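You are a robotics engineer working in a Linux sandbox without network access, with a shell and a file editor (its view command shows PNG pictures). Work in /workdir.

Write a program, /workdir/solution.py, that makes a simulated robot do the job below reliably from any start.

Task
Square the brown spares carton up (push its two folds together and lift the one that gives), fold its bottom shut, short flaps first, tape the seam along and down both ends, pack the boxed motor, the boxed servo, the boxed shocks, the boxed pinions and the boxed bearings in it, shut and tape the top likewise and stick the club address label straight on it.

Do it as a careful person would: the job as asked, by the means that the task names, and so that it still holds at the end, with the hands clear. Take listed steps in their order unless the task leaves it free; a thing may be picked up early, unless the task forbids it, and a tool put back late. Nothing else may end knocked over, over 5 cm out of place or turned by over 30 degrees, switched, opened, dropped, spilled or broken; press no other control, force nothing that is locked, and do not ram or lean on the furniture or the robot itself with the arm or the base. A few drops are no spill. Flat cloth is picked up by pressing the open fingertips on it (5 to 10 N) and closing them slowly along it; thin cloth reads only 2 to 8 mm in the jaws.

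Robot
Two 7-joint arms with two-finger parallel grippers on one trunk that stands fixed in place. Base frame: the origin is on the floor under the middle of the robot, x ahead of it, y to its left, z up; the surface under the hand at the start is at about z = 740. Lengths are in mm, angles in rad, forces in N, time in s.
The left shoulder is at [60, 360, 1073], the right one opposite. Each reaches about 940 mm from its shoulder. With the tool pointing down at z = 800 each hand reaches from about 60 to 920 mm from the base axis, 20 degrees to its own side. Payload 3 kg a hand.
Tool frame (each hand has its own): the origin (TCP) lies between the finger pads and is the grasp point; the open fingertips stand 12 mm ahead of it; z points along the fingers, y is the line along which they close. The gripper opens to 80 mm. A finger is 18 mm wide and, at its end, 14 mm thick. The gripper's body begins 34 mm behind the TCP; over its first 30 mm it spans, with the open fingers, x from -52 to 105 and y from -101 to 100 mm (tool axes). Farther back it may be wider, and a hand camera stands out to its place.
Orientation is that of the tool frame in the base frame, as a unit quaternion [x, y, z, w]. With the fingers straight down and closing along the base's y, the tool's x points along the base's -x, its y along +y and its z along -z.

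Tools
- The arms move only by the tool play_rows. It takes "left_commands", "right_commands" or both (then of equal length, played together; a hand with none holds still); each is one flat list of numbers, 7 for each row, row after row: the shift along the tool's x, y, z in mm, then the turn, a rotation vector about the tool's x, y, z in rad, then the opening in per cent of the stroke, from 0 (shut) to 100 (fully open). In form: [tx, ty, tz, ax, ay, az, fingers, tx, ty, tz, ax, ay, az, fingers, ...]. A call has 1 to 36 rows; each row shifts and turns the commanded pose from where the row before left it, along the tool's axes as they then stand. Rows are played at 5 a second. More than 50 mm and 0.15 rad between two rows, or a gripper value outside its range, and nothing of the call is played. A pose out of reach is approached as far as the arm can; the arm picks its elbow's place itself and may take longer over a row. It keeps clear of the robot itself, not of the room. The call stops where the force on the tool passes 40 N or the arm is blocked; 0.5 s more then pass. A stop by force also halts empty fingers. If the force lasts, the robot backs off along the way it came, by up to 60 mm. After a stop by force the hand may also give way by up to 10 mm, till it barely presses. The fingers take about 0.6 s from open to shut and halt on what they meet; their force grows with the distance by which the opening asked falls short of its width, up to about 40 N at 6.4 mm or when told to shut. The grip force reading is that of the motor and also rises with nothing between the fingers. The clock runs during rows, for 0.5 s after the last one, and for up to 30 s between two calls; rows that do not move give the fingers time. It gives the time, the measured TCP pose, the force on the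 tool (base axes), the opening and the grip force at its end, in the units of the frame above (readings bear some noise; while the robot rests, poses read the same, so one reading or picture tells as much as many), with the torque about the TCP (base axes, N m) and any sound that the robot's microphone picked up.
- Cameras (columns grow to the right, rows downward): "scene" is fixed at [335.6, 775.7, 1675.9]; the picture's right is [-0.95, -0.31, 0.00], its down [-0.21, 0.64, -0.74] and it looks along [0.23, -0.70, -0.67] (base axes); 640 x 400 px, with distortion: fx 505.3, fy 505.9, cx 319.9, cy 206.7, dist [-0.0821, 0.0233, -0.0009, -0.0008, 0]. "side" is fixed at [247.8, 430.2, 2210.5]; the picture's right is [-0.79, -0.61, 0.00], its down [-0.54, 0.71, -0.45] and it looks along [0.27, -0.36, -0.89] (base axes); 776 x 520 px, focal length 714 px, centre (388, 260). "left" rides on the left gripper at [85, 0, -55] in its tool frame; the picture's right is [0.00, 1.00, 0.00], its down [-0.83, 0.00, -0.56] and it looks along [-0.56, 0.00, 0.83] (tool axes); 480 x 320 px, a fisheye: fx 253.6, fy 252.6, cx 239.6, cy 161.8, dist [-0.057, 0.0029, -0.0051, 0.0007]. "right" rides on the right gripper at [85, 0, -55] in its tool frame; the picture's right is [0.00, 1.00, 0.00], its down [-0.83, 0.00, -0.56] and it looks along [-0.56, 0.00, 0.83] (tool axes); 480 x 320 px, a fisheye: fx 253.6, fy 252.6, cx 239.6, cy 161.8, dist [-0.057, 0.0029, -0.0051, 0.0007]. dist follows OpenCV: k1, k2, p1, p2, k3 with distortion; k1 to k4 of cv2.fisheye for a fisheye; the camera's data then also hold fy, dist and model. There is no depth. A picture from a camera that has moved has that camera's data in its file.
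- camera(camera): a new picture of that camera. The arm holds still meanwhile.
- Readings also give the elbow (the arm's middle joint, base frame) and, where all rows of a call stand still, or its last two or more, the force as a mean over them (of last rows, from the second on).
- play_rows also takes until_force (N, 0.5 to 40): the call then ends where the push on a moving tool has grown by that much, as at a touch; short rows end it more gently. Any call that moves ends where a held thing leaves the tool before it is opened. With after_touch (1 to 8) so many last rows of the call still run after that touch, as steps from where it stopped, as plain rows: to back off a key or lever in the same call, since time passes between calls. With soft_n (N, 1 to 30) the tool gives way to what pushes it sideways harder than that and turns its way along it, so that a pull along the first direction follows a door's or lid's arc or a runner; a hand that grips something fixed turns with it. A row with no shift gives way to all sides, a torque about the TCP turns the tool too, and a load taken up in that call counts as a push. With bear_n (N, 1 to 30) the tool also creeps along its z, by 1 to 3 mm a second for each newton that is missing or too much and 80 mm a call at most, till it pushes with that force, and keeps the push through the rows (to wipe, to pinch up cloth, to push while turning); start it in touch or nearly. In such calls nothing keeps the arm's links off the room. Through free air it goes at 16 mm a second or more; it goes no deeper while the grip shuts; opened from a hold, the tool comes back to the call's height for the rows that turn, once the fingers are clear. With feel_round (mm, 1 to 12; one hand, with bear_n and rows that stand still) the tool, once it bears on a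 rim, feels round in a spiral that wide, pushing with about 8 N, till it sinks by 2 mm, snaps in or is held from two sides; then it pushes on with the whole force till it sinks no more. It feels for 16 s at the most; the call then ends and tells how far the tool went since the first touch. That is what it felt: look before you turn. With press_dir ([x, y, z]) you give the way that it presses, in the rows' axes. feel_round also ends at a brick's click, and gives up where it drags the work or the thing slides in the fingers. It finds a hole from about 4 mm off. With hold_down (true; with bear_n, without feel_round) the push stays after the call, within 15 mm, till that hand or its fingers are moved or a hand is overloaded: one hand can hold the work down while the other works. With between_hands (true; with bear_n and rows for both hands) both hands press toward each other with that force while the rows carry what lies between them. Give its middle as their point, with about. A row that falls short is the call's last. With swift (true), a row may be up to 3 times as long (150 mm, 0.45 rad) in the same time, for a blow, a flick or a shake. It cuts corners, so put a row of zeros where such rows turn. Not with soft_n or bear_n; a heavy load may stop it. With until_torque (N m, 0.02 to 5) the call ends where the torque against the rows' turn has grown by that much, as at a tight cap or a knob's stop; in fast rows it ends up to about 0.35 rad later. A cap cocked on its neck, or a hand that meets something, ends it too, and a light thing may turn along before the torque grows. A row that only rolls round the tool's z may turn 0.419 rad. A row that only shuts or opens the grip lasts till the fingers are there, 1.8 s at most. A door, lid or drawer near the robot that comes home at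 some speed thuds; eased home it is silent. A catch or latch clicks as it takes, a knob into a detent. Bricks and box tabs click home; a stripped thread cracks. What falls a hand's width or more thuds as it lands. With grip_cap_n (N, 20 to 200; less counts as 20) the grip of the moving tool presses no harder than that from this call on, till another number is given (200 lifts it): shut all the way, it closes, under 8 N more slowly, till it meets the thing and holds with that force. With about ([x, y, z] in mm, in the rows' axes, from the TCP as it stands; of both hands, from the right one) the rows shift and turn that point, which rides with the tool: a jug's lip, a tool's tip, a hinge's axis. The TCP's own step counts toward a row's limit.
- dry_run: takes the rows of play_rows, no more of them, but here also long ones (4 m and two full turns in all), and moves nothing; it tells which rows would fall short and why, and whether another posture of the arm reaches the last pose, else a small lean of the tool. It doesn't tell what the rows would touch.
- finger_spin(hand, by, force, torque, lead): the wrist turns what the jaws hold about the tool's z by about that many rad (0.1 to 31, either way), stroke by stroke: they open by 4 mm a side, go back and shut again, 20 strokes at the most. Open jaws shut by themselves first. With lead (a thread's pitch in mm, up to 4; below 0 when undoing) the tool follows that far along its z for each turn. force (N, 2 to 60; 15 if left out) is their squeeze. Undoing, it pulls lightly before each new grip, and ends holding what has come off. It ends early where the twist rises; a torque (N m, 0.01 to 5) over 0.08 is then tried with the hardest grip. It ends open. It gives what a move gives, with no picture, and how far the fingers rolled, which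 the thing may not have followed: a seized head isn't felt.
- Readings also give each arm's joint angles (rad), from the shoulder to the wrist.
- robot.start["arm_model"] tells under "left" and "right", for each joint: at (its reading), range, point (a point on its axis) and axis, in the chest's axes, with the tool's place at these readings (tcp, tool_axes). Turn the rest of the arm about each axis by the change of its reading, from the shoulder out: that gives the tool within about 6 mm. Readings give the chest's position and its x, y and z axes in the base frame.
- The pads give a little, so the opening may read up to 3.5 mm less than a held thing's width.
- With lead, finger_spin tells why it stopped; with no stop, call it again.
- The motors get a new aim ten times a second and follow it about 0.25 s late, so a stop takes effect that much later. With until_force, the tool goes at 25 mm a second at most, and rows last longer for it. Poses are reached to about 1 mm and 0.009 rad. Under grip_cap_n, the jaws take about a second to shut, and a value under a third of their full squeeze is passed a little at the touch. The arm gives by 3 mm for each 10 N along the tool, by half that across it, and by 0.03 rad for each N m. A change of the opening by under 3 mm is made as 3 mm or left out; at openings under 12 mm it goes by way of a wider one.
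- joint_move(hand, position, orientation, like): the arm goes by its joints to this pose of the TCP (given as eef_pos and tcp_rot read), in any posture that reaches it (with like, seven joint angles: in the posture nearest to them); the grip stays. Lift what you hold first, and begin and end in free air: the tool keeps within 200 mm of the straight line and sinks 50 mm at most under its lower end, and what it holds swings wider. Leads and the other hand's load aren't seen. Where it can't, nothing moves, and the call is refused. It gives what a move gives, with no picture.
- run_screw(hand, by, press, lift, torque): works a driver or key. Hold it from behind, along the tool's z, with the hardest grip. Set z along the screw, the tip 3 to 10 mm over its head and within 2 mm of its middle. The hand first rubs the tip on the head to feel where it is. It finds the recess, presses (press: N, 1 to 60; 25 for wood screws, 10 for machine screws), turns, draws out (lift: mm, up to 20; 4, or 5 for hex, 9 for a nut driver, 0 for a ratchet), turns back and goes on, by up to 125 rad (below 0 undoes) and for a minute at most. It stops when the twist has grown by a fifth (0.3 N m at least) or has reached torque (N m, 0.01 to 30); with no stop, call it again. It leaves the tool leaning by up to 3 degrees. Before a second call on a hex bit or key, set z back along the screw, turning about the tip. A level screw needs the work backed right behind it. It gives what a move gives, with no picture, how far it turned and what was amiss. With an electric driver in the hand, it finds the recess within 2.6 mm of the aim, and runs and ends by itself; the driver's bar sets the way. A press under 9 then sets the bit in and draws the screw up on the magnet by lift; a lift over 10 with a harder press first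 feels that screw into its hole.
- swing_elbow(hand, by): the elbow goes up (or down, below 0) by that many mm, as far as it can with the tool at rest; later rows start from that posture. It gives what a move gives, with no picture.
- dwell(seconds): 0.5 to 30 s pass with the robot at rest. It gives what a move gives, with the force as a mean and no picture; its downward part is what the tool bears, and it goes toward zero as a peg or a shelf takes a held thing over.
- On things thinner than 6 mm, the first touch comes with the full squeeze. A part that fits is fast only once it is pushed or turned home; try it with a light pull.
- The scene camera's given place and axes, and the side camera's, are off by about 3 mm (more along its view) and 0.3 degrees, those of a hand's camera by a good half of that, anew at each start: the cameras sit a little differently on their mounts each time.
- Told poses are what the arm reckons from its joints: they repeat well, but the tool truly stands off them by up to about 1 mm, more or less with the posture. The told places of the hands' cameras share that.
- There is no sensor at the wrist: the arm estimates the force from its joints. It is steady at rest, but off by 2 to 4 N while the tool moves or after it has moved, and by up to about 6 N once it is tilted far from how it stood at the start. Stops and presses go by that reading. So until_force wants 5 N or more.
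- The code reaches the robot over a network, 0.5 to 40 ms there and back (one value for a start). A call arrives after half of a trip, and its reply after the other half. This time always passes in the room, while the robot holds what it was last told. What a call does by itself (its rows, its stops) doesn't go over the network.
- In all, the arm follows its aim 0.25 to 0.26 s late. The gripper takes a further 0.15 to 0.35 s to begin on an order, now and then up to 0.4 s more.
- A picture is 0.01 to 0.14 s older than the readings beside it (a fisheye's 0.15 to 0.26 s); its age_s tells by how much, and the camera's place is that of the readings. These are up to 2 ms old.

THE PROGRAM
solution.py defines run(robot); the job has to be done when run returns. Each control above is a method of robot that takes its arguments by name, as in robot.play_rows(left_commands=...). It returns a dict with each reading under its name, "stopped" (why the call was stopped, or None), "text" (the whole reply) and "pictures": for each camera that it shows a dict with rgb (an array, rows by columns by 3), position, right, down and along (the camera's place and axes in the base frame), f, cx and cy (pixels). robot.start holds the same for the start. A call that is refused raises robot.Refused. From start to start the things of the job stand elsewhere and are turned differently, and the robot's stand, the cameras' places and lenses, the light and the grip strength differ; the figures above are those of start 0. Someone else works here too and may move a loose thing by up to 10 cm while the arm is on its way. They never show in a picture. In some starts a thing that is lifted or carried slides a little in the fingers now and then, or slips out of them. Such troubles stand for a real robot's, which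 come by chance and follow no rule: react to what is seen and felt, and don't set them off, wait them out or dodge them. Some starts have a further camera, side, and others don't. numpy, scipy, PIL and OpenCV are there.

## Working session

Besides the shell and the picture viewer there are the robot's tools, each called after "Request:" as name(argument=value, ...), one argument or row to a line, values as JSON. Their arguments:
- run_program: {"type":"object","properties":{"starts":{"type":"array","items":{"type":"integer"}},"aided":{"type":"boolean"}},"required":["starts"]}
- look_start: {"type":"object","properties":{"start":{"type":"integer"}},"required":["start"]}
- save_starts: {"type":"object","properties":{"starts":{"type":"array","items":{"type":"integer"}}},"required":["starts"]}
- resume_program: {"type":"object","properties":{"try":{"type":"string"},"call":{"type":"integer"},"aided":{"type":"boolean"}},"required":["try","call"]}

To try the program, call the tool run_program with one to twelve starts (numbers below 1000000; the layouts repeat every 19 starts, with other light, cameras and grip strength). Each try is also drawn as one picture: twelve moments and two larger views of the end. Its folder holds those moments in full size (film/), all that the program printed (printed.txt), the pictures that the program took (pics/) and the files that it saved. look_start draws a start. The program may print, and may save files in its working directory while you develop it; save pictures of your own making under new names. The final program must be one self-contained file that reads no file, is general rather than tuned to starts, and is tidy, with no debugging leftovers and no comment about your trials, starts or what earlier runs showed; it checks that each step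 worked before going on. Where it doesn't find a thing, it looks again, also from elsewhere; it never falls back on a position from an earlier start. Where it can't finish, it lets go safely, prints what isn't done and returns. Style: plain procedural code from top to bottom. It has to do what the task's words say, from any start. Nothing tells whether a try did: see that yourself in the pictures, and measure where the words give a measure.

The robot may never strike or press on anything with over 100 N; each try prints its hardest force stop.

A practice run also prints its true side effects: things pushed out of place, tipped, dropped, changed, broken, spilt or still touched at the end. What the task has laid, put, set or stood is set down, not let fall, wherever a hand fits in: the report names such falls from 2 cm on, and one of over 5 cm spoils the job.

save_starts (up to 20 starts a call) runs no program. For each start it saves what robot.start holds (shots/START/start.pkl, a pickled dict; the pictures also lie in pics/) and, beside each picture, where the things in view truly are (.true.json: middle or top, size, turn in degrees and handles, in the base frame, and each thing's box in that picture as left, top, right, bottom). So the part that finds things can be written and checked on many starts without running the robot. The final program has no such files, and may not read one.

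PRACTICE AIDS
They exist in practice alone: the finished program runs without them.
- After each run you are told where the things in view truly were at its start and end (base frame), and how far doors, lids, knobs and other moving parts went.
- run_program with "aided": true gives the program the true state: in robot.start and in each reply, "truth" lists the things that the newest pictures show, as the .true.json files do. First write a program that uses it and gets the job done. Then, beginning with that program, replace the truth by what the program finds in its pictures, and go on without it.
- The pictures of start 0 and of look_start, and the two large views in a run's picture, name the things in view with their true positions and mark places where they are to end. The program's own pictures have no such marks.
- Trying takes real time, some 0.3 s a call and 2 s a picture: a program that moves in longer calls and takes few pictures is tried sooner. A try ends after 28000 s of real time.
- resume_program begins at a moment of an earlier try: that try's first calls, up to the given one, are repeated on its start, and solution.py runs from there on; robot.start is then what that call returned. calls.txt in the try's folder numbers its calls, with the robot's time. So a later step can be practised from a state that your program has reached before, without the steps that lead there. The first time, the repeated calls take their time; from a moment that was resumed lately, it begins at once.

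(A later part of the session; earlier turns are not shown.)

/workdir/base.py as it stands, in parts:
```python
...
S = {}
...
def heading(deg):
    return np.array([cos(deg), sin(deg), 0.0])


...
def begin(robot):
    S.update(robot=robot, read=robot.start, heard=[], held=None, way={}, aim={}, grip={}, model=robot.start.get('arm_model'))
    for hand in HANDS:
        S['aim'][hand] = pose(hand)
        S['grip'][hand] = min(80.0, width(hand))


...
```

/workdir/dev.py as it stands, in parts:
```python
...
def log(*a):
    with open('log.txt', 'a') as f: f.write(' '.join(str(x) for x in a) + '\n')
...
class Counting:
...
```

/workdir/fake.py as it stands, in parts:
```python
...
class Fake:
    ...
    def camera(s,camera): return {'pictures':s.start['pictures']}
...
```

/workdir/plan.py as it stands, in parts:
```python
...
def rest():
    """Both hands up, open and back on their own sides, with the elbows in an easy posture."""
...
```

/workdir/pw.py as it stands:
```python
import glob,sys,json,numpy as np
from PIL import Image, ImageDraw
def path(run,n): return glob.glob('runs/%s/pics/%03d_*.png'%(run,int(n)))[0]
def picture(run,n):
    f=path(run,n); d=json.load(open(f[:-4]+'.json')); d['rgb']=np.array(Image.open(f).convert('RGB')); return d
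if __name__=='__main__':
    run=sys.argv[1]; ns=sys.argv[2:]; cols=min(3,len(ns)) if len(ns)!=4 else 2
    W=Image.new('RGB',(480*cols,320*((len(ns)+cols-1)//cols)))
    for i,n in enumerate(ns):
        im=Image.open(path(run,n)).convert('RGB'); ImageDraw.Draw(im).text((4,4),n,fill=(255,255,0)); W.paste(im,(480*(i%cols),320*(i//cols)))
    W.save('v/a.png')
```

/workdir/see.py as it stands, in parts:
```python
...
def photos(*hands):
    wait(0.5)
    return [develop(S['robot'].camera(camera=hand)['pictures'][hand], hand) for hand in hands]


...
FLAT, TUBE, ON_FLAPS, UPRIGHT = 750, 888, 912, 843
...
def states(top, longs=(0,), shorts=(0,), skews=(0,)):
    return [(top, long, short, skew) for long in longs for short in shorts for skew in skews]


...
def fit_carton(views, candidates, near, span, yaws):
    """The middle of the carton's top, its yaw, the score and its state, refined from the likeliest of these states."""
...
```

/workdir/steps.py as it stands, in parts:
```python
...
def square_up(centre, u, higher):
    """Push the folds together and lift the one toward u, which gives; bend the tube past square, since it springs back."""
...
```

Request:
run_program(
  starts=[5006,224,225,226,227,228],
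)

```text
start 5006: the program ran to its end; ended at 1493 s after 795 calls; force stops 0; side effects: boxed servo was let fall 3 cm into its place; boxed shocks was let fall 2 cm into its place; picture: runs/107_start5006/film.png
truly, at the start (base frame, mm): brown spares carton middle [613.0, -239.0, 742.0], turned -145.0 degrees; boxed motor middle [610.0, 8.0, 760.0], turned -67.0 degrees; brown spares carton inside top [588.0, -202.0, 813.0], turned -145.0 degrees; boxed servo middle [677.0, 86.0, 753.0], turned -75.0 degrees; boxed shocks middle [428.0, 19.0, 751.0], turned -86.0 degrees; boxed pinions middle [787.0, -48.0, 750.0], turned 72.0 degrees; boxed bearings middle [703.0, -5.0, 752.0], turned 173.0 degrees; club address label middle [849.0, 87.0, 815.0], turned -89.0 degrees; brown spares carton back wall middle [498.0, -318.0, 751.0], turned to 178.0 degrees (shut 90.0, open 0.0); brown spares carton back top flap middle [547.0, -390.0, 751.0], turned to 0.0 degrees (shut 90.0, open 0.0); brown spares carton right wall middle [473.0, -336.0, 744.0], turned to 2.0 degrees (shut 90.0, open 0.0); brown spares carton right top flap middle [520.0, -403.0, 744.0], turned to -0.0 degrees (shut 90.0, open 0.0); rear left buggy wheel middle [583.0, 315.0, 802.0], turned to -0.0 degrees (shut 0.0, open 360.0); brown spares carton back bottom flap middle [449.0, -247.0, 751.0], turned to 0.0 degrees (shut 90.0, open 0.0); long stick pack middle [628.0, 219.0, 752.0], turned 0.0 degrees; blue battery strap middle [648.0, 155.0, 747.0], turned 0.0 degrees
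truly, at the end (base frame, mm): brown spares carton middle [561.0, -243.0, 792.0], turned -180.0 degrees; boxed motor middle [561.0, -209.0, 765.0], turned -89.0 degrees; brown spares carton inside top [561.0, -171.0, 748.0], turned -180.0 degrees; boxed servo middle [560.0, -157.0, 756.0], turned -89.0 degrees; boxed shocks middle [559.0, -156.0, 780.0], turned -90.0 degrees; boxed pinions middle [561.0, -210.0, 795.0], turned -180.0 degrees; boxed bearings middle [559.0, -157.0, 803.0], turned -179.0 degrees; club address label middle [556.0, -145.0, 845.0], turned -90.0 degrees; rear left buggy wheel middle [583.0, 315.0, 802.0], turned to -0.0 degrees (shut 0.0, open 360.0); brown spares carton front top flap middle [561.0, -207.0, 843.0], turned to 90.2 degrees (shut 90.0, open 0.0); brown spares carton back top flap middle [557.0, -135.0, 843.0], turned to 90.3 degrees (shut 90.0, open 0.0); red tape gun middle [650.0, -471.0, 769.0], turned 3.0 degrees; brown spares carton back wall middle [557.0, -99.0, 792.0], turned to 91.4 degrees (shut 90.0, open 0.0); long stick pack middle [628.0, 219.0, 752.0], turned 0.0 degrees; brown spares carton right top flap middle [493.0, -170.0, 839.0], turned to 89.9 degrees (shut 90.0, open 0.0); blue battery strap middle [648.0, 155.0, 747.0], turned 0.0 degrees
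truly, parts that move: brown spares carton back wall turns from 90 (shut) to 0 (open) degrees: 178 at the start, 45.3 to 178 on the way, 91.4 at the end; brown spares carton back top flap turns from 90 (shut) to 0 (open) degrees: 0 at the start, -120.2 to 90.4 on the way, 90.3 at the end; brown spares carton right wall turns from 90 (shut) to 0 (open) degrees: 2 at the start, 2 to 134.7 on the way, 88.6 at the end; brown spares carton right top flap turns from 90 (shut) to 0 (open) degrees: -0 at the start, -83.5 to 145.5 on the way, 89.9 at the end; rear left buggy wheel turns from 0 (shut) to 360 (open) degrees: -0 at the start, -0 to -0 on the way, -0 at the end; brown spares carton back bottom flap turns from 90 (shut) to 0 (open) degrees: 0 at the start, -91.9 to 90.3 on the way, 90 at the end; rear right buggy wheel turns from 0 (shut) to 360 (open) degrees: -0 at the start, -0 to -0 on the way, -0 at the end; brown spares carton left bottom flap turns from 90 (shut) to 0 (open) degrees: 0 at the start, 0 to 143.6 on the way, 89.7 at the end

start 224: the program ran to its end; ended at 1230 s after 669 calls; force stops 0; side effects: boxed motor was let fall 3 cm into its place; boxed servo was let fall 4 cm into its place; picture: runs/107_start224/film.png
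truly, at the start (base frame, mm): boxed motor middle [652.0, 113.0, 760.0], turned -123.0 degrees; brown spares carton inside top [514.0, 4.0, 813.0], turned 163.0 degrees; boxed servo middle [551.0, 191.0, 753.0], turned -69.0 degrees; boxed shocks middle [410.0, 191.0, 751.0], turned 15.0 degrees; boxed pinions middle [674.0, -18.0, 750.0], turned 155.0 degrees; boxed bearings middle [706.0, -174.0, 752.0], turned 137.0 degrees; club address label middle [802.0, 149.0, 815.0], turned -92.0 degrees; blue battery strap middle [598.0, 255.0, 747.0], turned 0.0 degrees; long stick pack middle [578.0, 319.0, 752.0], turned 0.0 degrees; rear left buggy wheel middle [533.0, 415.0, 802.0], turned to -0.0 degrees (shut 0.0, open 360.0); silver buggy motor middle [712.0, 321.0, 758.0], turned 0.0 degrees; red finned motor clamp middle [732.0, 257.0, 757.0], turned -90.0 degrees; brown spares carton left top flap middle [506.0, -126.0, 748.0], turned to 0.0 degrees (shut 90.0, open 0.0); brown spares carton back bottom flap middle [393.0, 85.0, 751.0], turned to 0.0 degrees (shut 90.0, open 0.0); brown spares carton front bottom flap middle [527.0, 44.0, 742.0], turned to 0.0 degrees (shut 90.0, open 0.0); rear right buggy wheel middle [707.0, 415.0, 802.0], turned to -0.0 degrees (shut 0.0, open 360.0)
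truly, at the end (base frame, mm): brown spares carton middle [552.0, -140.0, 792.0], turned 178.0 degrees; boxed motor middle [554.0, -108.0, 765.0], turned -92.0 degrees; brown spares carton inside top [555.0, -68.0, 748.0], turned 178.0 degrees; boxed servo middle [554.0, -54.0, 756.0], turned -92.0 degrees; boxed shocks middle [555.0, -53.0, 780.0], turned 88.0 degrees; boxed pinions middle [553.0, -108.0, 795.0], turned 179.0 degrees; club address label middle [559.0, -43.0, 845.0], turned -92.0 degrees; rear left buggy wheel middle [533.0, 415.0, 802.0], turned to -0.0 degrees (shut 0.0, open 360.0); brown spares carton back top flap middle [554.0, -32.0, 843.0], turned to 90.3 degrees (shut 90.0, open 0.0); brown spares carton front top flap middle [554.0, -104.0, 843.0], turned to 90.2 degrees (shut 90.0, open 0.0); long stick pack middle [578.0, 319.0, 752.0], turned 0.0 degrees; blue battery strap middle [598.0, 255.0, 747.0], turned 0.0 degrees; yellow capped oil middle [586.0, -532.0, 791.0], turned -90.0 degrees; brown spares carton back wall middle [556.0, 4.0, 792.0], turned to 90.9 degrees (shut 90.0, open 0.0); red tape gun middle [653.0, -369.0, 769.0], turned 13.0 degrees; brown spares carton right top flap middle [488.0, -65.0, 839.0], turned to 90.0 degrees (shut 90.0, open 0.0)
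truly, parts that move: rear left buggy wheel turns from 0 (shut) to 360 (open) degrees: -0 at the start, -0 to -0 on the way, -0 at the end; brown spares carton left top flap turns from 90 (shut) to 0 (open) degrees: 0 at the start, -85.6 to 144.6 on the way, 90 at the end; brown spares carton back bottom flap turns from 90 (shut) to 0 (open) degrees: 0 at the start, -93 to 90.3 on the way, 90 at the end; brown spares carton front bottom flap turns from 90 (shut) to 0 (open) degrees: 0 at the start, -95.1 to 90.4 on the way, 90 at the end; rear right buggy wheel turns from 0 (shut) to 360 (open) degrees: -0 at the start, -0 to -0 on the way, -0 at the end; brown spares carton front top flap turns from 90 (shut) to 0 (open) degrees: 0 at the start, -122.4 to 90.3 on the way, 90.2 at the end; brown spares carton left wall turns from 90 (shut) to 0 (open) degrees: 2 at the start, 2 to 134.8 on the way, 89.1 at the end; brown spares carton left bottom flap turns from 90 (shut) to 0 (open) degrees: 0 at the start, 0 to 141.3 on the way, 89.7 at the end

start 225: the program ran to its end; ended at 439 s after 243 calls; force stops 1, the hardest at 40 N; side effects: none; picture: runs/107_start225/film.png
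truly, at the start (base frame, mm): brown spares carton middle [601.0, -69.0, 742.0], turned -77.0 degrees; boxed motor middle [566.0, 165.0, 760.0], turned -83.0 degrees; brown spares carton inside top [557.0, -79.0, 813.0], turned -77.0 degrees; boxed servo middle [479.0, 73.0, 753.0], turned 162.0 degrees; boxed shocks middle [441.0, 202.0, 751.0], turned -61.0 degrees; boxed pinions middle [582.0, 81.0, 750.0], turned -78.0 degrees; boxed bearings middle [648.0, 80.0, 752.0], turned 15.0 degrees; club address label middle [807.0, 199.0, 815.0], turned -101.0 degrees; brown spares carton back bottom flap middle [547.0, -224.0, 751.0], turned to 0.0 degrees (shut 90.0, open 0.0); brown spares carton right bottom flap middle [557.0, -253.0, 744.0], turned to -0.0 degrees (shut 90.0, open 0.0); brown spares carton back wall middle [631.0, -206.0, 751.0], turned to 178.0 degrees (shut 90.0, open 0.0); brown spares carton front bottom flap middle [517.0, -88.0, 742.0], turned to 0.0 degrees (shut 90.0, open 0.0); brown spares carton right wall middle [638.0, -235.0, 744.0], turned to 2.0 degrees (shut 90.0, open 0.0); rear left buggy wheel middle [533.0, 415.0, 802.0], turned to -0.0 degrees (shut 0.0, open 360.0); brown spares carton left bottom flap middle [514.0, -57.0, 748.0], turned to 0.0 degrees (shut 90.0, open 0.0); long stick pack middle [578.0, 319.0, 752.0], turned 0.0 degrees
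truly, at the end (base frame, mm): brown spares carton middle [543.0, -64.0, 742.0], turned -90.0 degrees; boxed motor middle [331.0, 132.0, 760.0], turned 178.0 degrees; brown spares carton inside top [498.0, -64.0, 813.0], turned -90.0 degrees; boxed servo middle [480.0, 323.0, 765.0], turned -133.0 degrees; boxed shocks middle [455.0, 229.0, 751.0], turned 180.0 degrees; boxed pinions middle [388.0, 267.0, 750.0], turned 3.0 degrees; boxed bearings middle [400.0, 325.0, 752.0], turned -90.0 degrees; club address label middle [807.0, 199.0, 815.0], turned -101.0 degrees; brown spares carton back bottom flap middle [456.0, -178.0, 826.0], turned to 0.0 degrees (shut 90.0, open 0.0); brown spares carton back wall middle [543.0, -178.0, 826.0], turned to 144.9 degrees (shut 90.0, open 0.0); brown spares carton right bottom flap middle [460.0, -222.0, 782.0], turned to 0.0 degrees (shut 90.0, open 0.0); brown spares carton right wall middle [542.0, -222.0, 782.0], turned to 35.1 degrees (shut 90.0, open 0.0); rear left buggy wheel middle [533.0, 415.0, 802.0], turned to -0.0 degrees (shut 0.0, open 360.0); brown spares carton back top flap middle [629.0, -179.0, 826.0], turned to 0.0 degrees (shut 90.0, open 0.0); long stick pack middle [578.0, 319.0, 752.0], turned 0.0 degrees; yellow capped oil middle [586.0, -532.0, 791.0], turned -90.0 degrees
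truly, parts that move: brown spares carton back bottom flap turns from 90 (shut) to 0 (open) degrees: 0 at the start, 0 to 0 on the way, 0 at the end; brown spares carton right bottom flap turns from 90 (shut) to 0 (open) degrees: -0 at the start, -0 to -0 on the way, 0 at the end; brown spares carton back wall turns from 90 (shut) to 0 (open) degrees: 178 at the start, 93.2 to 178 on the way, 144.9 at the end; brown spares carton front bottom flap turns from 90 (shut) to 0 (open) degrees: 0 at the start, 0 to 0.1 on the way, 0.1 at the end; brown spares carton right wall turns from 90 (shut) to 0 (open) degrees: 2 at the start, 2 to 86.8 on the way, 35.1 at the end; rear left buggy wheel turns from 0 (shut) to 360 (open) degrees: -0 at the start, -0 to -0 on the way, -0 at the end; brown spares carton left bottom flap turns from 90 (shut) to 0 (open) degrees: 0 at the start, 0 to 0 on the way, 0 at the end; brown spares carton left wall turns from 90 (shut) to 0 (open) degrees: 2 at the start, 2 to 86.8 on the way, 35.1 at the end
Stopped: the flat carton does not slide into place. Not done: square the carton up, stand it bottom up, open the bottom flaps, fold the bottom, tape the bottom, turn the carton over, open the top flaps, pack the boxes, fold the top, tape the top, stick the label on.

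start 226: the program ran to its end; ended at 1267 s after 679 calls; force stops 0; side effects: boxed servo was let fall 3 cm into its place; picture: runs/107_start226/film.png
truly, at the start (base frame, mm): brown spares carton middle [639.0, -156.0, 742.0], turned -116.0 degrees; boxed motor middle [552.0, 56.0, 760.0], turned -169.0 degrees; brown spares carton inside top [599.0, -137.0, 813.0], turned -116.0 degrees; boxed servo middle [427.0, 53.0, 753.0], turned 144.0 degrees; boxed shocks middle [427.0, 147.0, 751.0], turned 110.0 degrees; boxed pinions middle [631.0, 36.0, 750.0], turned 55.0 degrees; boxed bearings middle [816.0, 30.0, 752.0], turned -1.0 degrees; club address label middle [824.0, 154.0, 815.0], turned -109.0 degrees; rear left buggy wheel middle [533.0, 365.0, 802.0], turned to -0.0 degrees (shut 0.0, open 360.0); rear right buggy wheel middle [707.0, 365.0, 802.0], turned to -0.0 degrees (shut 0.0, open 360.0); long stick pack middle [578.0, 269.0, 752.0], turned 0.0 degrees; silver buggy motor middle [712.0, 271.0, 758.0], turned 0.0 degrees; blue battery strap middle [598.0, 205.0, 747.0], turned 0.0 degrees; red finned motor clamp middle [732.0, 207.0, 757.0], turned -90.0 degrees; brown spares carton back bottom flap middle [500.0, -245.0, 751.0], turned to 0.0 degrees (shut 90.0, open 0.0); brown spares carton right bottom flap middle [491.0, -273.0, 744.0], turned to -0.0 degrees (shut 90.0, open 0.0)
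truly, at the end (base frame, mm): brown spares carton middle [559.0, -189.0, 792.0], turned 180.0 degrees; boxed motor middle [558.0, -154.0, 765.0], turned -90.0 degrees; brown spares carton inside top [559.0, -117.0, 748.0], turned 180.0 degrees; boxed servo middle [560.0, -105.0, 756.0], turned 89.0 degrees; boxed shocks middle [559.0, -100.0, 780.0], turned 91.0 degrees; boxed pinions middle [559.0, -154.0, 795.0], turned 3.0 degrees; boxed bearings middle [559.0, -105.0, 803.0], turned -3.0 degrees; club address label middle [561.0, -90.0, 845.0], turned -91.0 degrees; rear left buggy wheel middle [533.0, 365.0, 802.0], turned to -0.0 degrees (shut 0.0, open 360.0); long stick pack middle [578.0, 269.0, 752.0], turned 0.0 degrees; brown spares carton back top flap middle [557.0, -81.0, 843.0], turned to 90.3 degrees (shut 90.0, open 0.0); brown spares carton front top flap middle [559.0, -153.0, 843.0], turned to 90.3 degrees (shut 90.0, open 0.0); blue battery strap middle [598.0, 205.0, 747.0], turned 0.0 degrees; yellow capped oil middle [586.0, -582.0, 791.0], turned -90.0 degrees; brown spares carton back wall middle [557.0, -45.0, 792.0], turned to 90.9 degrees (shut 90.0, open 0.0); brown spares carton right top flap middle [492.0, -116.0, 839.0], turned to 90.4 degrees (shut 90.0, open 0.0)
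truly, parts that move: rear left buggy wheel turns from 0 (shut) to 360 (open) degrees: -0 at the start, -0 to -0 on the way, -0 at the end; rear right buggy wheel turns from 0 (shut) to 360 (open) degrees: -0 at the start, -0 to -0 on the way, -0 at the end; brown spares carton back bottom flap turns from 90 (shut) to 0 (open) degrees: 0 at the start, -93.6 to 90.4 on the way, 90 at the end; brown spares carton right bottom flap turns from 90 (shut) to 0 (open) degrees: -0 at the start, -0 to 149 on the way, 89.7 at the end; brown spares carton back top flap turns from 90 (shut) to 0 (open) degrees: 0 at the start, -117.4 to 90.4 on the way, 90.3 at the end; brown spares carton left wall turns from 90 (shut) to 0 (open) degrees: 2 at the start, 2 to 98.7 on the way, 89.1 at the end; brown spares carton left bottom flap turns from 90 (shut) to 0 (open) degrees: 0 at the start, 0 to 145 on the way, 89.7 at the end; brown spares carton left top flap turns from 90 (shut) to 0 (open) degrees: 0 at the start, -84.3 to 149.5 on the way, 90.4 at the end

start 227: the program ran to its end; ended at 1122 s after 580 calls; force stops 0; side effects: boxed motor was let fall 3 cm into its place; boxed servo was let fall 3 cm into its place; boxed shocks was let fall 2 cm into its place; picture: runs/107_start227/film.png
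truly, at the start (base frame, mm): boxed motor middle [468.0, 131.0, 760.0], turned 0.0 degrees; brown spares carton inside top [603.0, -23.0, 813.0], turned -163.0 degrees; boxed servo middle [573.0, 121.0, 753.0], turned -104.0 degrees; boxed shocks middle [772.0, 62.0, 751.0], turned -119.0 degrees; boxed pinions middle [649.0, 137.0, 750.0], turned 96.0 degrees; boxed bearings middle [832.0, -40.0, 752.0], turned 56.0 degrees; club address label middle [871.0, 142.0, 815.0], turned -91.0 degrees; brown spares carton back top flap middle [507.0, -189.0, 751.0], turned to 0.0 degrees (shut 90.0, open 0.0); blue battery strap middle [648.0, 255.0, 747.0], turned 0.0 degrees; long stick pack middle [628.0, 319.0, 752.0], turned 0.0 degrees; rear left buggy wheel middle [583.0, 415.0, 802.0], turned to -0.0 degrees (shut 0.0, open 360.0); brown spares carton right top flap middle [477.0, -194.0, 744.0], turned to -0.0 degrees (shut 90.0, open 0.0); brown spares carton left bottom flap middle [621.0, 22.0, 748.0], turned to 0.0 degrees (shut 90.0, open 0.0); brown spares carton front bottom flap middle [591.0, 17.0, 742.0], turned to 0.0 degrees (shut 90.0, open 0.0); red tape gun middle [713.0, -347.0, 769.0], turned 3.0 degrees; brown spares carton front top flap middle [641.0, -149.0, 742.0], turned to 0.0 degrees (shut 90.0, open 0.0)
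truly, at the end (base frame, mm): brown spares carton middle [554.0, -142.0, 792.0], turned 180.0 degrees; boxed motor middle [553.0, -106.0, 765.0], turned 89.0 degrees; brown spares carton inside top [554.0, -70.0, 748.0], turned 180.0 degrees; boxed servo middle [556.0, -57.0, 756.0], turned -89.0 degrees; boxed shocks middle [556.0, -47.0, 780.0], turned 90.0 degrees; boxed pinions middle [549.0, -106.0, 795.0], turned 2.0 degrees; boxed bearings middle [551.0, -56.0, 803.0], turned -1.0 degrees; club address label middle [556.0, -44.0, 845.0], turned -90.0 degrees; brown spares carton front top flap middle [554.0, -106.0, 843.0], turned to 90.3 degrees (shut 90.0, open 0.0); brown spares carton back top flap middle [552.0, -34.0, 843.0], turned to 90.3 degrees (shut 90.0, open 0.0); brown spares carton back wall middle [552.0, 2.0, 792.0], turned to 90.9 degrees (shut 90.0, open 0.0); long stick pack middle [628.0, 319.0, 752.0], turned 0.0 degrees; blue battery strap middle [648.0, 255.0, 747.0], turned 0.0 degrees; brown spares carton right top flap middle [487.0, -69.0, 839.0], turned to 90.7 degrees (shut 90.0, open 0.0); yellow capped oil middle [636.0, -532.0, 791.0], turned -90.0 degrees; orange towel middle [407.0, -559.0, 760.0], its own corners [[422.0, -566.0, 743.0], [497.0, -494.0, 743.0], [444.0, -485.0, 775.0], [430.0, -713.0, 759.0]], 29% lying open
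truly, parts that move: brown spares carton back top flap turns from 90 (shut) to 0 (open) degrees: 0 at the start, -118.6 to 90.4 on the way, 90.3 at the end; rear left buggy wheel turns from 0 (shut) to 360 (open) degrees: -0 at the start, -0 to 68.6 on the way, 35.4 at the end; brown spares carton right top flap turns from 90 (shut) to 0 (open) degrees: -0 at the start, -83.4 to 150 on the way, 90.7 at the end; brown spares carton left bottom flap turns from 90 (shut) to 0 (open) degrees: 0 at the start, 0 to 140.7 on the way, 89.7 at the end; brown spares carton front bottom flap turns from 90 (shut) to 0 (open) degrees: 0 at the start, -93.3 to 90.4 on the way, 90 at the end; brown spares carton front top flap turns from 90 (shut) to 0 (open) degrees: 0 at the start, -123.1 to 90.4 on the way, 90.3 at the end; brown spares carton left top flap turns from 90 (shut) to 0 (open) degrees: 0 at the start, -84 to 143.4 on the way, 90 at the end; brown spares carton back wall turns from 90 (shut) to 0 (open) degrees: 178 at the start, 46.6 to 178 on the way, 90.9 at the end

start 228: the program ran to its end; ended at 1074 s after 573 calls; force stops 0; side effects: boxed motor was let fall 2 cm into its place; boxed servo was let fall 3 cm into its place; picture: runs/107_start228/film.png
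truly, at the start (base frame, mm): brown spares carton middle [579.0, -102.0, 742.0], turned -98.0 degrees; boxed motor middle [764.0, 147.0, 760.0], turned 52.0 degrees; brown spares carton inside top [535.0, -96.0, 813.0], turned -98.0 degrees; boxed servo middle [583.0, 72.0, 753.0], turned -121.0 degrees; boxed shocks middle [799.0, -30.0, 751.0], turned -124.0 degrees; boxed pinions middle [690.0, 38.0, 750.0], turned 177.0 degrees; boxed bearings middle [499.0, 125.0, 752.0], turned -94.0 degrees; club address label middle [870.0, 179.0, 815.0], turned -86.0 degrees; brown spares carton back top flap middle [646.0, -252.0, 751.0], turned to 0.0 degrees (shut 90.0, open 0.0); brown spares carton back wall middle [560.0, -240.0, 751.0], turned to 178.0 degrees (shut 90.0, open 0.0); brown spares carton right top flap middle [638.0, -281.0, 744.0], turned to -0.0 degrees (shut 90.0, open 0.0); brown spares carton right wall middle [556.0, -270.0, 744.0], turned to 2.0 degrees (shut 90.0, open 0.0); rear left buggy wheel middle [583.0, 415.0, 802.0], turned to -0.0 degrees (shut 0.0, open 360.0); brown spares carton front top flap middle [665.0, -113.0, 742.0], turned to 0.0 degrees (shut 90.0, open 0.0); brown spares carton back bottom flap middle [475.0, -229.0, 751.0], turned to 0.0 degrees (shut 90.0, open 0.0); long stick pack middle [628.0, 319.0, 752.0], turned 0.0 degrees
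truly, at the end (base frame, mm): brown spares carton middle [552.0, -146.0, 792.0], turned 175.0 degrees; boxed motor middle [554.0, -111.0, 765.0], turned -94.0 degrees; brown spares carton inside top [558.0, -75.0, 748.0], turned 175.0 degrees; boxed servo middle [555.0, -60.0, 756.0], turned -94.0 degrees; boxed shocks middle [555.0, -60.0, 780.0], turned 85.0 degrees; boxed pinions middle [553.0, -115.0, 795.0], turned 175.0 degrees; boxed bearings middle [555.0, -60.0, 803.0], turned 176.0 degrees; club address label middle [559.0, -49.0, 845.0], turned -94.0 degrees; brown spares carton back top flap middle [555.0, -38.0, 843.0], turned to 90.3 degrees (shut 90.0, open 0.0); brown spares carton front top flap middle [555.0, -111.0, 843.0], turned to 90.2 degrees (shut 90.0, open 0.0); brown spares carton back wall middle [557.0, -3.0, 792.0], turned to 92.6 degrees (shut 90.0, open 0.0); brown spares carton right top flap middle [489.0, -68.0, 839.0], turned to 90.0 degrees (shut 90.0, open 0.0); long stick pack middle [628.0, 319.0, 752.0], turned 0.0 degrees; blue battery strap middle [648.0, 255.0, 747.0], turned 0.0 degrees; yellow capped oil middle [636.0, -532.0, 791.0], turned -90.0 degrees; orange towel middle [407.0, -559.0, 760.0], its own corners [[422.0, -566.0, 743.0], [497.0, -494.0, 743.0], [444.0, -485.0, 775.0], [430.0, -713.0, 759.0]], 29% lying open
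truly, parts that move: brown spares carton back top flap turns from 90 (shut) to 0 (open) degrees: 0 at the start, -122 to 90.4 on the way, 90.3 at the end; brown spares carton back wall turns from 90 (shut) to 0 (open) degrees: 178 at the start, 46.2 to 178 on the way, 92.6 at the end; brown spares carton right top flap turns from 90 (shut) to 0 (open) degrees: -0 at the start, -84.3 to 146.4 on the way, 90 at the end; brown spares carton right wall turns from 90 (shut) to 0 (open) degrees: 2 at the start, 2 to 133.8 on the way, 87.4 at the end; rear left buggy wheel turns from 0 (shut) to 360 (open) degrees: -0 at the start, -0 to -0 on the way, -0 at the end; brown spares carton front top flap turns from 90 (shut) to 0 (open) degrees: 0 at the start, -117.6 to 90.3 on the way, 90.2 at the end; brown spares carton back bottom flap turns from 90 (shut) to 0 (open) degrees: 0 at the start, -92.7 to 90.3 on the way, 90 at the end; brown spares carton left top flap turns from 90 (shut) to 0 (open) degrees: 0 at the start, -83.6 to 148.3 on the way, 90 at the end
```

```bash
cd /workdir; ls runs/107_start225/pics/*.png | xargs -n1 basename | tr '\n' ' '; echo; sed -n 95,243p runs/107_start225/calls.txt | sed 's/ s play_rows//; s/ s / /' | tr '\n' ';'; sed -n 62,153p steps.py
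```

```text
000_left.png 000_right.png 000_scene.png 000_side.png 004_left.png 005_right.png 009_left.png 010_right.png 017_left.png 036_left.png 059_left.png 065_left.png 066_right.png 069_left.png 070_right.png 079_left.png 097_left.png 114_left.png 130_left.png 131_right.png 144_left.png 145_right.png 163_left.png 164_right.png 167_left.png 168_right.png 172_left.png 173_right.png 176_left.png 177_right.png 182_left.png 183_right.png 196_left.png 197_right.png 210_left.png 211_right.png 224_left.png 225_right.png 238_left.png 239_right.png 252_left.png 253_right.png 266_left.png 267_right.png 
95 192.3;96 193.2;97 195.1;98 197.9;99 200.2;100 201.1;101 202.8;102 204.7;103 205.4;104 209.4;105 210.4 dwell;106 210.4 camera;107 210.4 camera;108 213.1;109 217.4 joint_move;110 220.3;111 222.1;112 223.4;113 225.8;114 227.6;115 229.3;116 230.8;117 231.8 dwell;118 231.8 camera;119 231.8 camera;120 234.5;121 236.2;122 237.9;123 239.4;124 240.5;125 242.4;126 247.1;127 251.0;128 253.3;129 254.6;130 255.7;131 257.4;132 259.1;133 261.6;134 262.6 dwell;135 262.6 camera;136 262.7 camera;137 267.1;138 268.1 dwell;139 268.1 camera;140 268.1 camera;141 272.7;142 273.7 dwell;143 273.7 camera;144 273.7 camera;145 278.9;146 279.9 dwell;147 279.9 camera;148 279.9 camera;149 286.7;150 289.4;151 290.4 dwell;152 290.4 camera;153 290.5 camera;154 294.1;155 297.7;156 298.8;157 299.5;158 300.8;159 301.9;160 302.8;161 304.9;162 308.0 joint_move;163 310.1;164 311.1 dwell;165 311.2 camera;166 311.2 camera;167 314.3;168 317.2;169 318.2;170 319.5;171 320.9;172 322.0;173 322.7;174 325.1;175 328.1 joint_move;176 330.4;177 331.4 dwell;178 331.4 camera;179 331.4 camera;180 335.1;181 338.8;182 340.3;183 341.4;184 342.7;185 343.8;186 344.6;187 346.9;188 349.9 joint_move;189 352.0;190 353.0 dwell;191 353.0 camera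;192 353.1 camera;193 356.2;194 359.1;195 360.0;196 361.1;197 362.4;198 363.5;199 364.2;200 366.5;201 369.6 joint_move;202 372.6;203 373.6 dwell;204 373.6 camera;205 373.6 camera;206 377.6;207 380.6;208 381.4;209 382.1;210 383.4;211 384.6;212 385.5;213 387.8;214 390.9 joint_move;215 393.8;216 394.8 dwell;217 394.8 camera;218 394.8 camera;219 398.7;220 401.8;221 403.4;222 404.9;223 406.2;224 407.3;225 408.2;226 410.6;227 413.7 joint_move;228 415.8;229 416.8 dwell;230 416.8 camera;231 416.8 camera;232 420.9;233 424.8;234 426.4;235 427.1;236 428.4;237 429.6;238 430.5;239 432.8;240 435.9 joint_move;241 437.2;242 438.3;243 439.1;
def slide_flat(centre, turn, goal):
    """Press on the flat carton with both hands, slide it to the goal and turn it there."""
    poses = lambda shift, share, up: [pusher(centre + (goal - centre) * shift, heading(SIDE[hand] * 90 + turn * (share - 0.5)), 12, 75, up)
                                      for hand in HANDS]
    S['grip'].update(left=20, right=20)
    travel(*poses(0, 0, 200))
    move(*poses(0, 0, 20), speed=150)
    move(*poses(0, 0, -3), speed=30)
    move(*zip(*[poses(1, share, -3) for share in np.linspace(0, 1, 9)]), speed=70, spin=0.4)
    move(*poses(1, 1, 15), speed=40)


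def square_up(centre, u, higher):
    """Push the folds together and lift the one toward u, which gives; bend the tube past square, since it springs back."""
    base = (centre - 70 * u) * [1, 1, 0] + TABLE * Z
    corner = [-9, 0, 12]

    def stay(t):
        lean = np.interp(t, [40, 75], [2, 24])
        inward = np.interp(t, [10, 16, 35, 70, 82, 90, 100], [9, 6, 1, -3, -3, -18, -45])
        return at(base + (inward - 100) * u + (1.5 + 16 * sin(lean)) * Z, tool(-Z * cos(lean) + u * sin(lean), -u), corner)

    def give(t, up=0):
        inward = np.interp(t, [10, 16, 35, 80], [9, 6, 2, 0])
        sink = np.interp(t, [0, 30, 70, 81, 98, 112, 130], [-0.5, 0, 3, 11, 11, 5, 3])
        fold = base + 100 * u + (4.5 + higher) * Z + (140 - sink) * (cos(t) * u + sin(t) * Z)
        return at(fold - inward * u + up * Z, tool(-Z * cos(10) - u * sin(10), u), corner)

    beside = lambda up: [(p + side * 19 * u + up * Z, R) for side, (p, R) in ((-1, stay(2)), (1, give(2)))]
    bend = lambda angles, speed: move([stay(t) for t in angles], [give(t) for t in angles], speed=speed)
    S['grip'].update(left=48, right=48)
    around(base + 100 * Z, 90, -90)
    move(*beside(90))
    move(*beside(15), speed=100)
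    move(*beside(0), speed=30)
    free = pinch(-u)
    squeeze(stay(2), give(2), -u, 15)
    bend(range(2, 37, 2), 20)
    if pinch(-u) - free > 26:
        bend(range(36, 1, -2), 30)
        move(*beside(0), speed=30)
        raise Missed('the carton has tilted instead of opening')
    bend(range(36, 101, 2), 45)
    move(left=[shifted('left', 60 * Z - 20 * u), shifted('left', 120 * Z - 120 * u)], speed=120)
    move(right=[give(t) for t in range(100, 133, 2)], speed=60)
    wait(20)
    move(right=[give(t) for t in range(132, 119, -2)], speed=60)
    move(right=[give(t, 0.3 * (120 - t)) for t in range(120, 89, -2)], speed=40)
    move(right=shifted('right', 40 * Z), speed=60)


def roll_over(middle, across, half, end, rolls, tilts, lifts):
    """Squeeze the carton between both hands, `across` leading to the left one. Lift it, roll it about that line and set it straight."""
    def poses(share, inward, up):
        line = unit(across + (Y - across) * share)
        x = rot(line, np.interp(share, [0, 1], rolls)) @ Z
        tilt = np.interp(share, np.linspace(0, 1, len(tilts)), tilts)
        centre = middle + (end - middle) * share + up * Z + 12 * sin(tilt) * x
        reach = half - inward + 12 * cos(tilt) + 9 * abs(sin(tilt))
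        return [(centre + SIDE[hand] * reach * line, tool(-SIDE[hand] * line * cos(tilt) - x * sin(tilt), x)) for hand in HANDS]

    S['grip'].update(left=50, right=50)
    travel(*poses(0, -55, 190))
    move(*poses(0, -31, 0), speed=130)
    squeeze(*poses(0, 5, 0), across, 30)
    move(*poses(0, 5, lifts[0]), speed=50)
    move(*zip(*[poses(share, 5, np.interp(share, [0, 0.3, 0.6, 1], lifts)) for share in np.linspace(0, 1, 19)]), speed=80, spin=0.5)
    move(*poses(1, 5, 0), speed=25)
    move(*poses(1, -20, 0), speed=50)
    move(*poses(1, -65, 90))


def turn_carton(top, a, end):
    """Pinch the far long flap and draw the standing carton round till its seam points ahead."""
    by = np.degrees(np.arctan2(a[1], -a[0]))

    def grip(share, up):
        along = rot(Z, by * share) @ a
        return top + (end - top) * share + 72 * np.cross(along, Z) + (54 + up) * Z, tool(-Z, along)

    S['grip'].update(left=40)
    travel(left=grip(0, 60))
    move(left=grip(0, 0), speed=100)
    jaws(left=0)
    if width('left') < 1:
        raise Missed('no flap is in the fingers')
    move(left=[grip(share, 1) for share in np.linspace(0, 1, 13)], speed=80, spin=0.5)
    jaws(left=40)
    move(left=grip(1, 60))
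```

View /workdir/runs/107_start225/film.png

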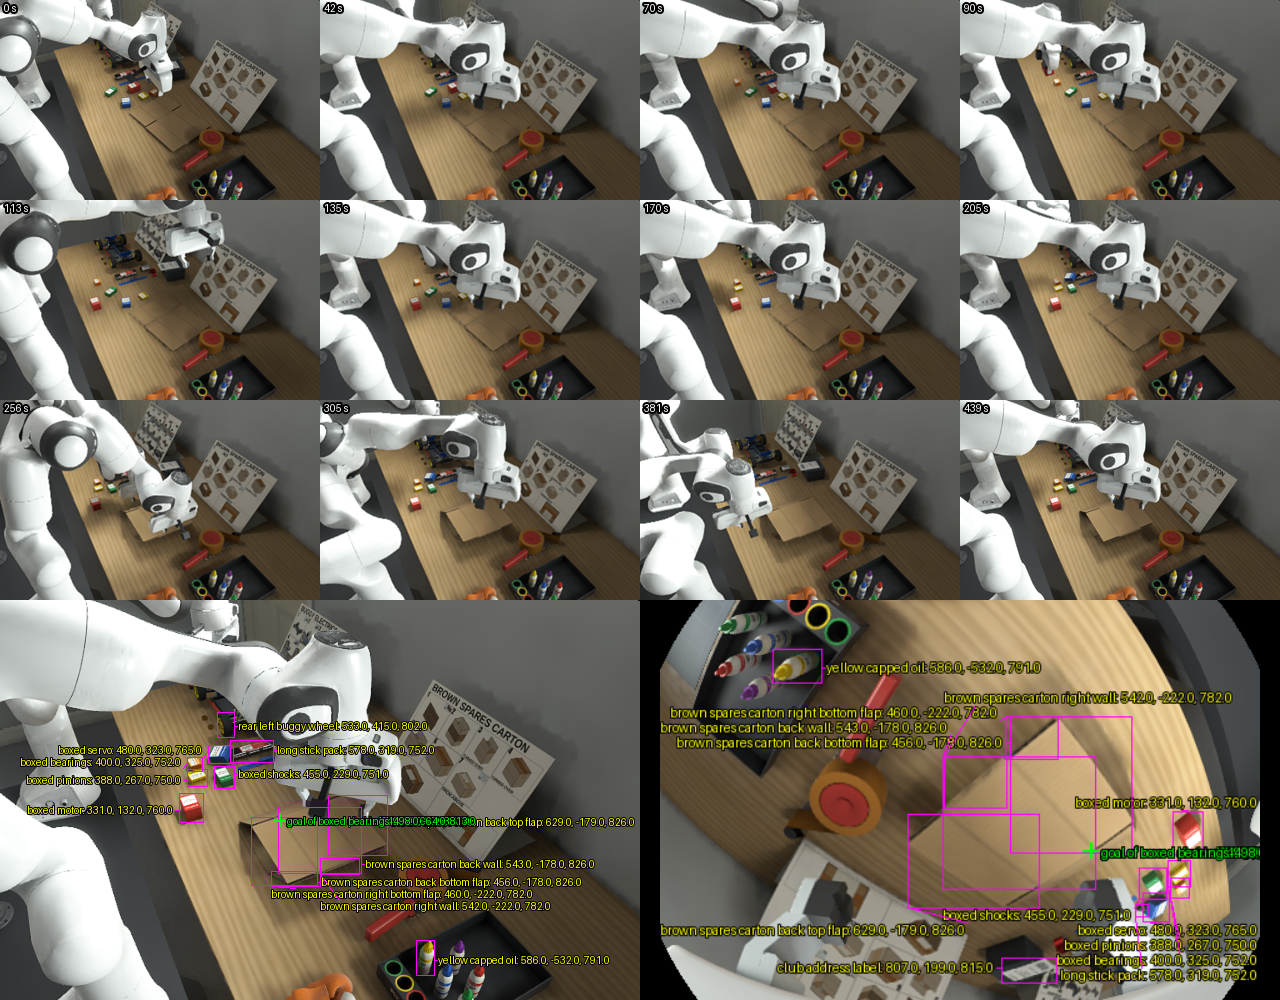

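```bash
cd /workdir; cat dev.py mk.sh; python3 pw.py 107_start225 144 145 163 164 059 114; sed -n 108,132p runs/107_start227/calls.txt | sed 's/ s play_rows//; s/ s / /' | tr '\n' ';'
```

```text
import pickle, sys, os, json, time
RESUME = None
OVERRIDE = False
STOP = 99
PATCH = {}
LATE = 0
def log(*a):
    with open('log.txt', 'a') as f: f.write(' '.join(str(x) for x in a) + '\n')
T = {}
def brief(r):
    out = []
    for t in r.get('truth', []):
        n = t['name']; old = T.get(n); T[n] = t
        if old and not n.startswith(('brown', 'boxed', 'red tape', 'club')):
            d = np.linalg.norm(np.subtract(t.get('centre', [0]), old.get('centre', [0]))); a = abs(t.get('now', 0) - old.get('now', 0))
            if (d > 1.5 or a > 0.5) and 'thumb nut' not in n: log('* KNOCK', n, round(d, 1), round(a, 1))
        if n.startswith('brown spares carton'):
            n = n[20:]
            if 'now' in t: out.append(''.join(w[0] for w in n.replace('back', 'K').split()) + '=%d' % round(t['now']))
            elif not n: out.append('C%s y%d t%d' % ([int(x) for x in t['centre']], t['yaw'], t['tilt']))
    return ' '.join(o for o in sorted(out) if not o.endswith('f=0') and not o.startswith(('Kw', 'lw'))).replace(', ', ',')
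class Counting:
    def __init__(s, robot): s.r, s.n, s.start, s.Refused = robot, 0, robot.start, robot.Refused; brief(robot.start)
    def __getattr__(s, k):
        def f(**a):
            s.n += 1; r = getattr(s.r, k)(**a); b = brief(r)
            fr = sys._getframe(1)
            while fr.f_code.co_name in ('play', 'move', 'go', 'travel', 'both', 'jaws', 'grasp', 'let_go', 'reach_down', 'wait', '<listcomp>', '<genexpr>', 'photos'): fr = fr.f_back
            if k == 'camera':
                pickle.dump(({a: b for a, b in r['pictures'][a['camera']].items()}, dict(T)), open('pic%04d_%s.pkl' % (s.n, a['camera']), 'wb'))
            else:
                odd = [l[:330] for l in r['text'].split('\n') if l and not l.startswith(('clock', 'left_', 'right_', 'chest', 'left joints', 'right joints', 'stops so far'))]
                if k == 'dwell': odd = [l for l in odd if l.startswith('heard')]
                if 'out of reach' in r['text']: log('   q', r['left_joint angles'], r['left_elbow'], r['right_joint angles'], r['right_elbow'])
                I = lambda v: ','.join('%d' % round(x) for x in v)
                log(' %d %s:%d L%s w%.1f R%s w%.1f %s %s' % (s.n, fr.f_code.co_name, fr.f_lineno - fr.f_code.co_firstlineno, I(r['left_wrist_force']), r['left_gripper_width'],
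                    I(r['right_wrist_force']), r['right_gripper_width'], b, ('!! ' if any(not l.startswith('heard') for l in odd) else '') + '|'.join(odd)))
            return r
        return f
def true_carton():
    c = T.get('brown spares carton')
    if not c: return None
    p, yaw = np.array(c['centre'], float), c['yaw']
    w = T.get('brown spares carton right wall', {}).get('now', 90)
    if p[2] < 760: return p * [1, 1, 0] + 70 * cos(w) * heading(yaw) + (FLAT if w < 30 else TUBE) * Z, yaw
    return p * [1, 1, 0] + 72 * (1 if cos(yaw) + 0.5 * -sin(yaw) > 0 else -1) * heading(yaw + 90) + 70 * cos(w) * heading(yaw) + (ON_FLAPS if p[2] > 830 else UPRIGHT) * Z, yaw
_fit_carton, _find_box, _find_gun, _find_label, _attempt = fit_carton, find_box, find_gun, find_label, attempt
def fit_carton(views, candidates, near, span, yaws):
    t0 = time.time(); top, yaw, score, state = _fit_carton(views, candidates, near, span, yaws); t = true_carton()
    pickle.dump((candidates, near, span, yaws, t), open('fit%04d.pkl' % S['robot'].n, 'wb'))
    log('* carton', np.round(top), round(yaw, 1), round(score, 2), state, 'err', t and (np.round(top - t[0]), round(wrap(yaw - t[1], 180), 1)), '%.1fs' % (time.time() - t0))
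    if candidates[0][1] == 90: log('* tape share', [round(float(share(v, 'tape', top + 3 * Z, yaw, 190, 30)), 2) for v in views])
    if OVERRIDE and t and span < 200 and (np.linalg.norm(top - t[0]) > 12 or score <= 0.15 or abs(wrap(yaw - t[1], 180)) > 4):
        side = 'bottom' if t[0][2] == ON_FLAPS else 'top'
        now = lambda *ws: np.mean([T.get('brown spares carton %s %s flap' % (w, side), {'now': 0})['now'] for w in ws])
        state = min(candidates, key=lambda c: abs(c[0] - t[0][2]) * 9 + abs(c[1] - now('front', 'back')) + abs(c[2] - now('left', 'right')))
        log('* OVERRIDE', state)
        return t[0], np.mean(yaws) + wrap(t[1] - np.mean(yaws), 180), 0.5, state
    return top, yaw, score, state
def logged(f, name):
    def g(views, *a):
        r = f(views, *a); n = name or 'boxed ' + a[0]; t = T.get(n)
        log('*', n, None if r[0] is None else np.round(r[0][:2]), round(r[1]), round(r[2], 2), [round(x[2, 2]) for x in r[3:]], 'err', t and r[0] is not None and (np.round(r[0] - t['centre'])[:2], round(wrap(r[1] - t['yaw'], 90))))
        return r
    return g
find_box, find_gun, find_label = logged(_find_box, None), logged(_find_gun, 'red tape gun'), logged(_find_label, 'club address label')
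def attempt(act, *arguments):
    def f(*a):
        try: act(*a)
        except Missed as e: log('* MISSED', act.__name__, str(e)[:100]); raise
    return _attempt(f, *arguments)
_gun_has_slid = gun_has_slid
def gun_has_slid():
    r = _gun_has_slid()
    if r: log('* SLID', r)
    return r
_hover = hover
def hover(looked, hand, p, R, opening):
    n = sys._getframe(1).f_locals.get('name') or sys._getframe(2).f_locals.get('name', 'gun')
    log('* hover', sys._getframe(1).f_code.co_name, hand, np.round(p), 'tilt', round(np.degrees(np.arccos(-R[2, 2]))), 'cam', round(np.degrees(np.arctan2(R[1, 0], R[0, 0]))), 'clash', clashes(p, R, opening, n))
    _hover(looked, hand, p, R, opening)
_gun_at_hand = gun_at_hand
LOOKS = [99]
def gun_at_hand():
    LOOKS[0] -= 1
    if LOOKS[0] < 0: raise Failed('enough')
    return _gun_at_hand()
DROPS = []
_play = play
def play(dense, **options):
    fr = sys._getframe(1)
    while fr.f_code.co_name in ('play', 'move', 'go', 'travel', 'both', 'jaws', 'grasp', 'let_go', 'reach_down', 'wait', '<listcomp>', '<genexpr>', 'photos'): fr = fr.f_back
    if DROPS and DROPS[0][0] == '%s:%d' % (fr.f_code.co_name, fr.f_lineno - fr.f_code.co_firstlineno):
        where, part = DROPS.pop(0); dense = {h: p[:max(1, round(part * len(p)))] for h, p in dense.items()}
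        _play(dense); log('* DROP', where, part, np.round(aim('right')[0])); S['grip']['right'] = 50; _play({'right': [aim('right')] * 2}); wait(1)
        raise Missed('emulated drop')
    return _play(dense, **options)
def staged(k, name, step):
    def f():
        if RESUME and k < RESUME[1] or k >= STOP: return
        if RESUME and k == RESUME[1]:
            D = pickle.load(open('/workdir/runs/%s/state%d.pkl' % RESUME, 'rb')); S['robot'].n = D.pop('n')
            for key in ('views', 'close', 'survey'):
                if key in D: D[key] = [develop(v, object()) for v in D[key]]
            T.update(D.pop('T')); S.update(D); S.update(PATCH)
            if 'home' not in S and 'gun' in S: S['home'] = S['gun'][0]
            if LATE: S['robot'].n = LATE; begin(S['robot']); S['grip'].update({h: 0 for h in HANDS if width(h) < 30})
        D = {a: b for a, b in S.items() if a not in ('robot', 'read', 'held')}; D['n'] = S['robot'].n; D['T'] = T
        for key in ('views', 'close', 'survey'):
            if key in D: D[key] = [{a: b for a, b in v.items() if a == 'rgb' or np.ndim(b) < 2} for v in D[key]]
        pickle.dump(D, open('state%d.pkl' % k, 'wb')); log('== %d %s call %d  %s' % (k, name, S['robot'].n, time.strftime('%H:%M:%S')))
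        try: step()
        except Exception as e: log('* FAILED', repr(e)[:150]); raise
    return f
STEPS = [(name, staged(k, name, step)) for k, (name, step) in enumerate(STEPS)]
_run = run
def run(robot): _run(Counting(robot))
#!/bin/bash
# ./mk.sh [run_folder stage] ; env EXTRA = python line appended
cd /workdir; cat base.py see.py steps.py plan.py dev.py > solution.py
if [ -n "$1" ]; then echo "RESUME = ('$1', $2)" >> solution.py; grep "^== $2 " runs/$1/log.txt; fi
echo "$EXTRA" >> solution.py
python3 -m py_compile solution.py
108 242.4;109 243.7;110 244.7 dwell;111 244.7 camera;112 244.7 camera;113 247.4;114 250.1;115 252.6;116 253.9;117 255.2;118 256.3;119 258.0;120 259.5;121 260.5 dwell;122 260.5 camera;123 260.5 camera;124 263.9;125 265.7;126 268.2;127 269.7;128 270.8;129 272.7;130 277.4;131 282.3;132 284.4;
```

View /workdir/v/a.png

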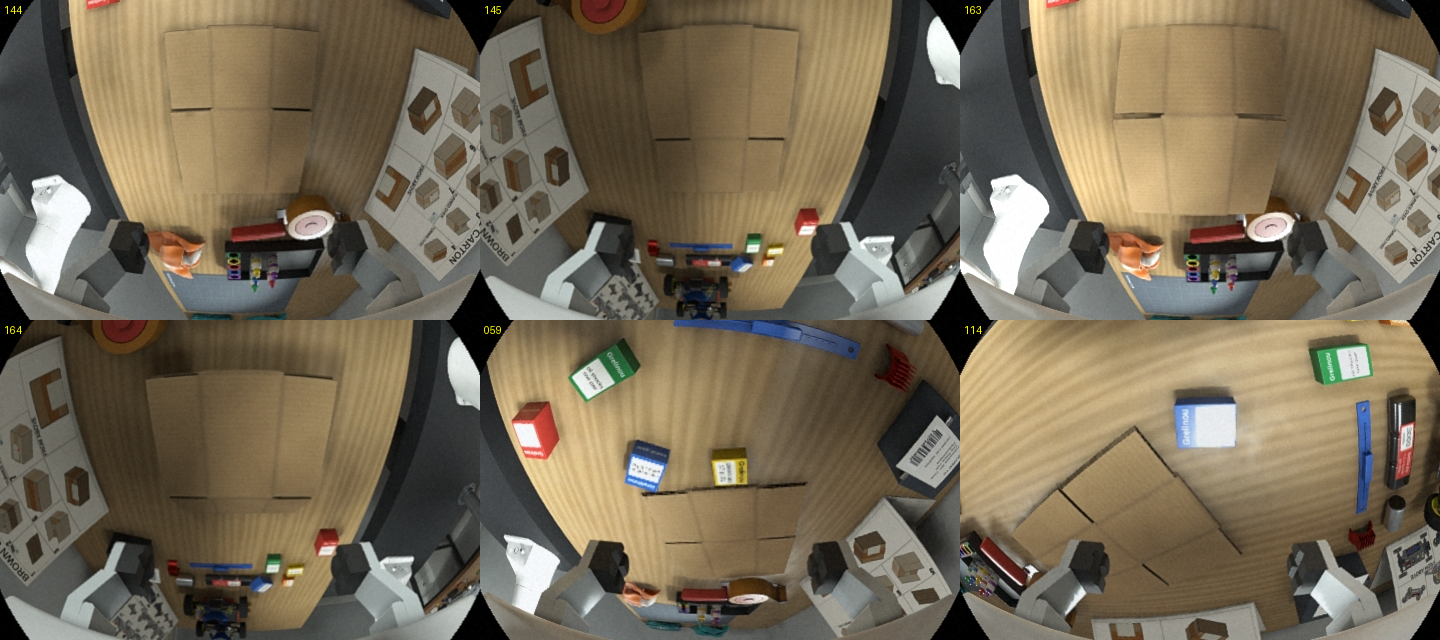

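```bash
cd /workdir; cat > sq.py <<'E'
def run(robot):
    robot = Counting(robot); begin(robot)
    S.update(work=np.array([558, -70, 0]), parked=[], tried=[], views=[], gains={}, goal=np.array([540,-65,750.]))
    S['carton'] = np.array([540,-65,750.]), -90
    views = photos('left', 'right')
    top, yaw, score, state = fit_carton(views, states(FLAT), S['carton'][0], 110, -90 + np.arange(-12, 13, 3.0))
    rest()
    try: square_up(top, heading(yaw), 0)
    except Missed as e:
        log('MISSED', e); log(S['read']['text']); photos('left', 'right'); S['robot'].camera(camera='scene')
E
cat base.py see.py steps.py plan.py dev.py sq.py > solution.py; python3 -m py_compile solution.py
```

```text
(no output)
```

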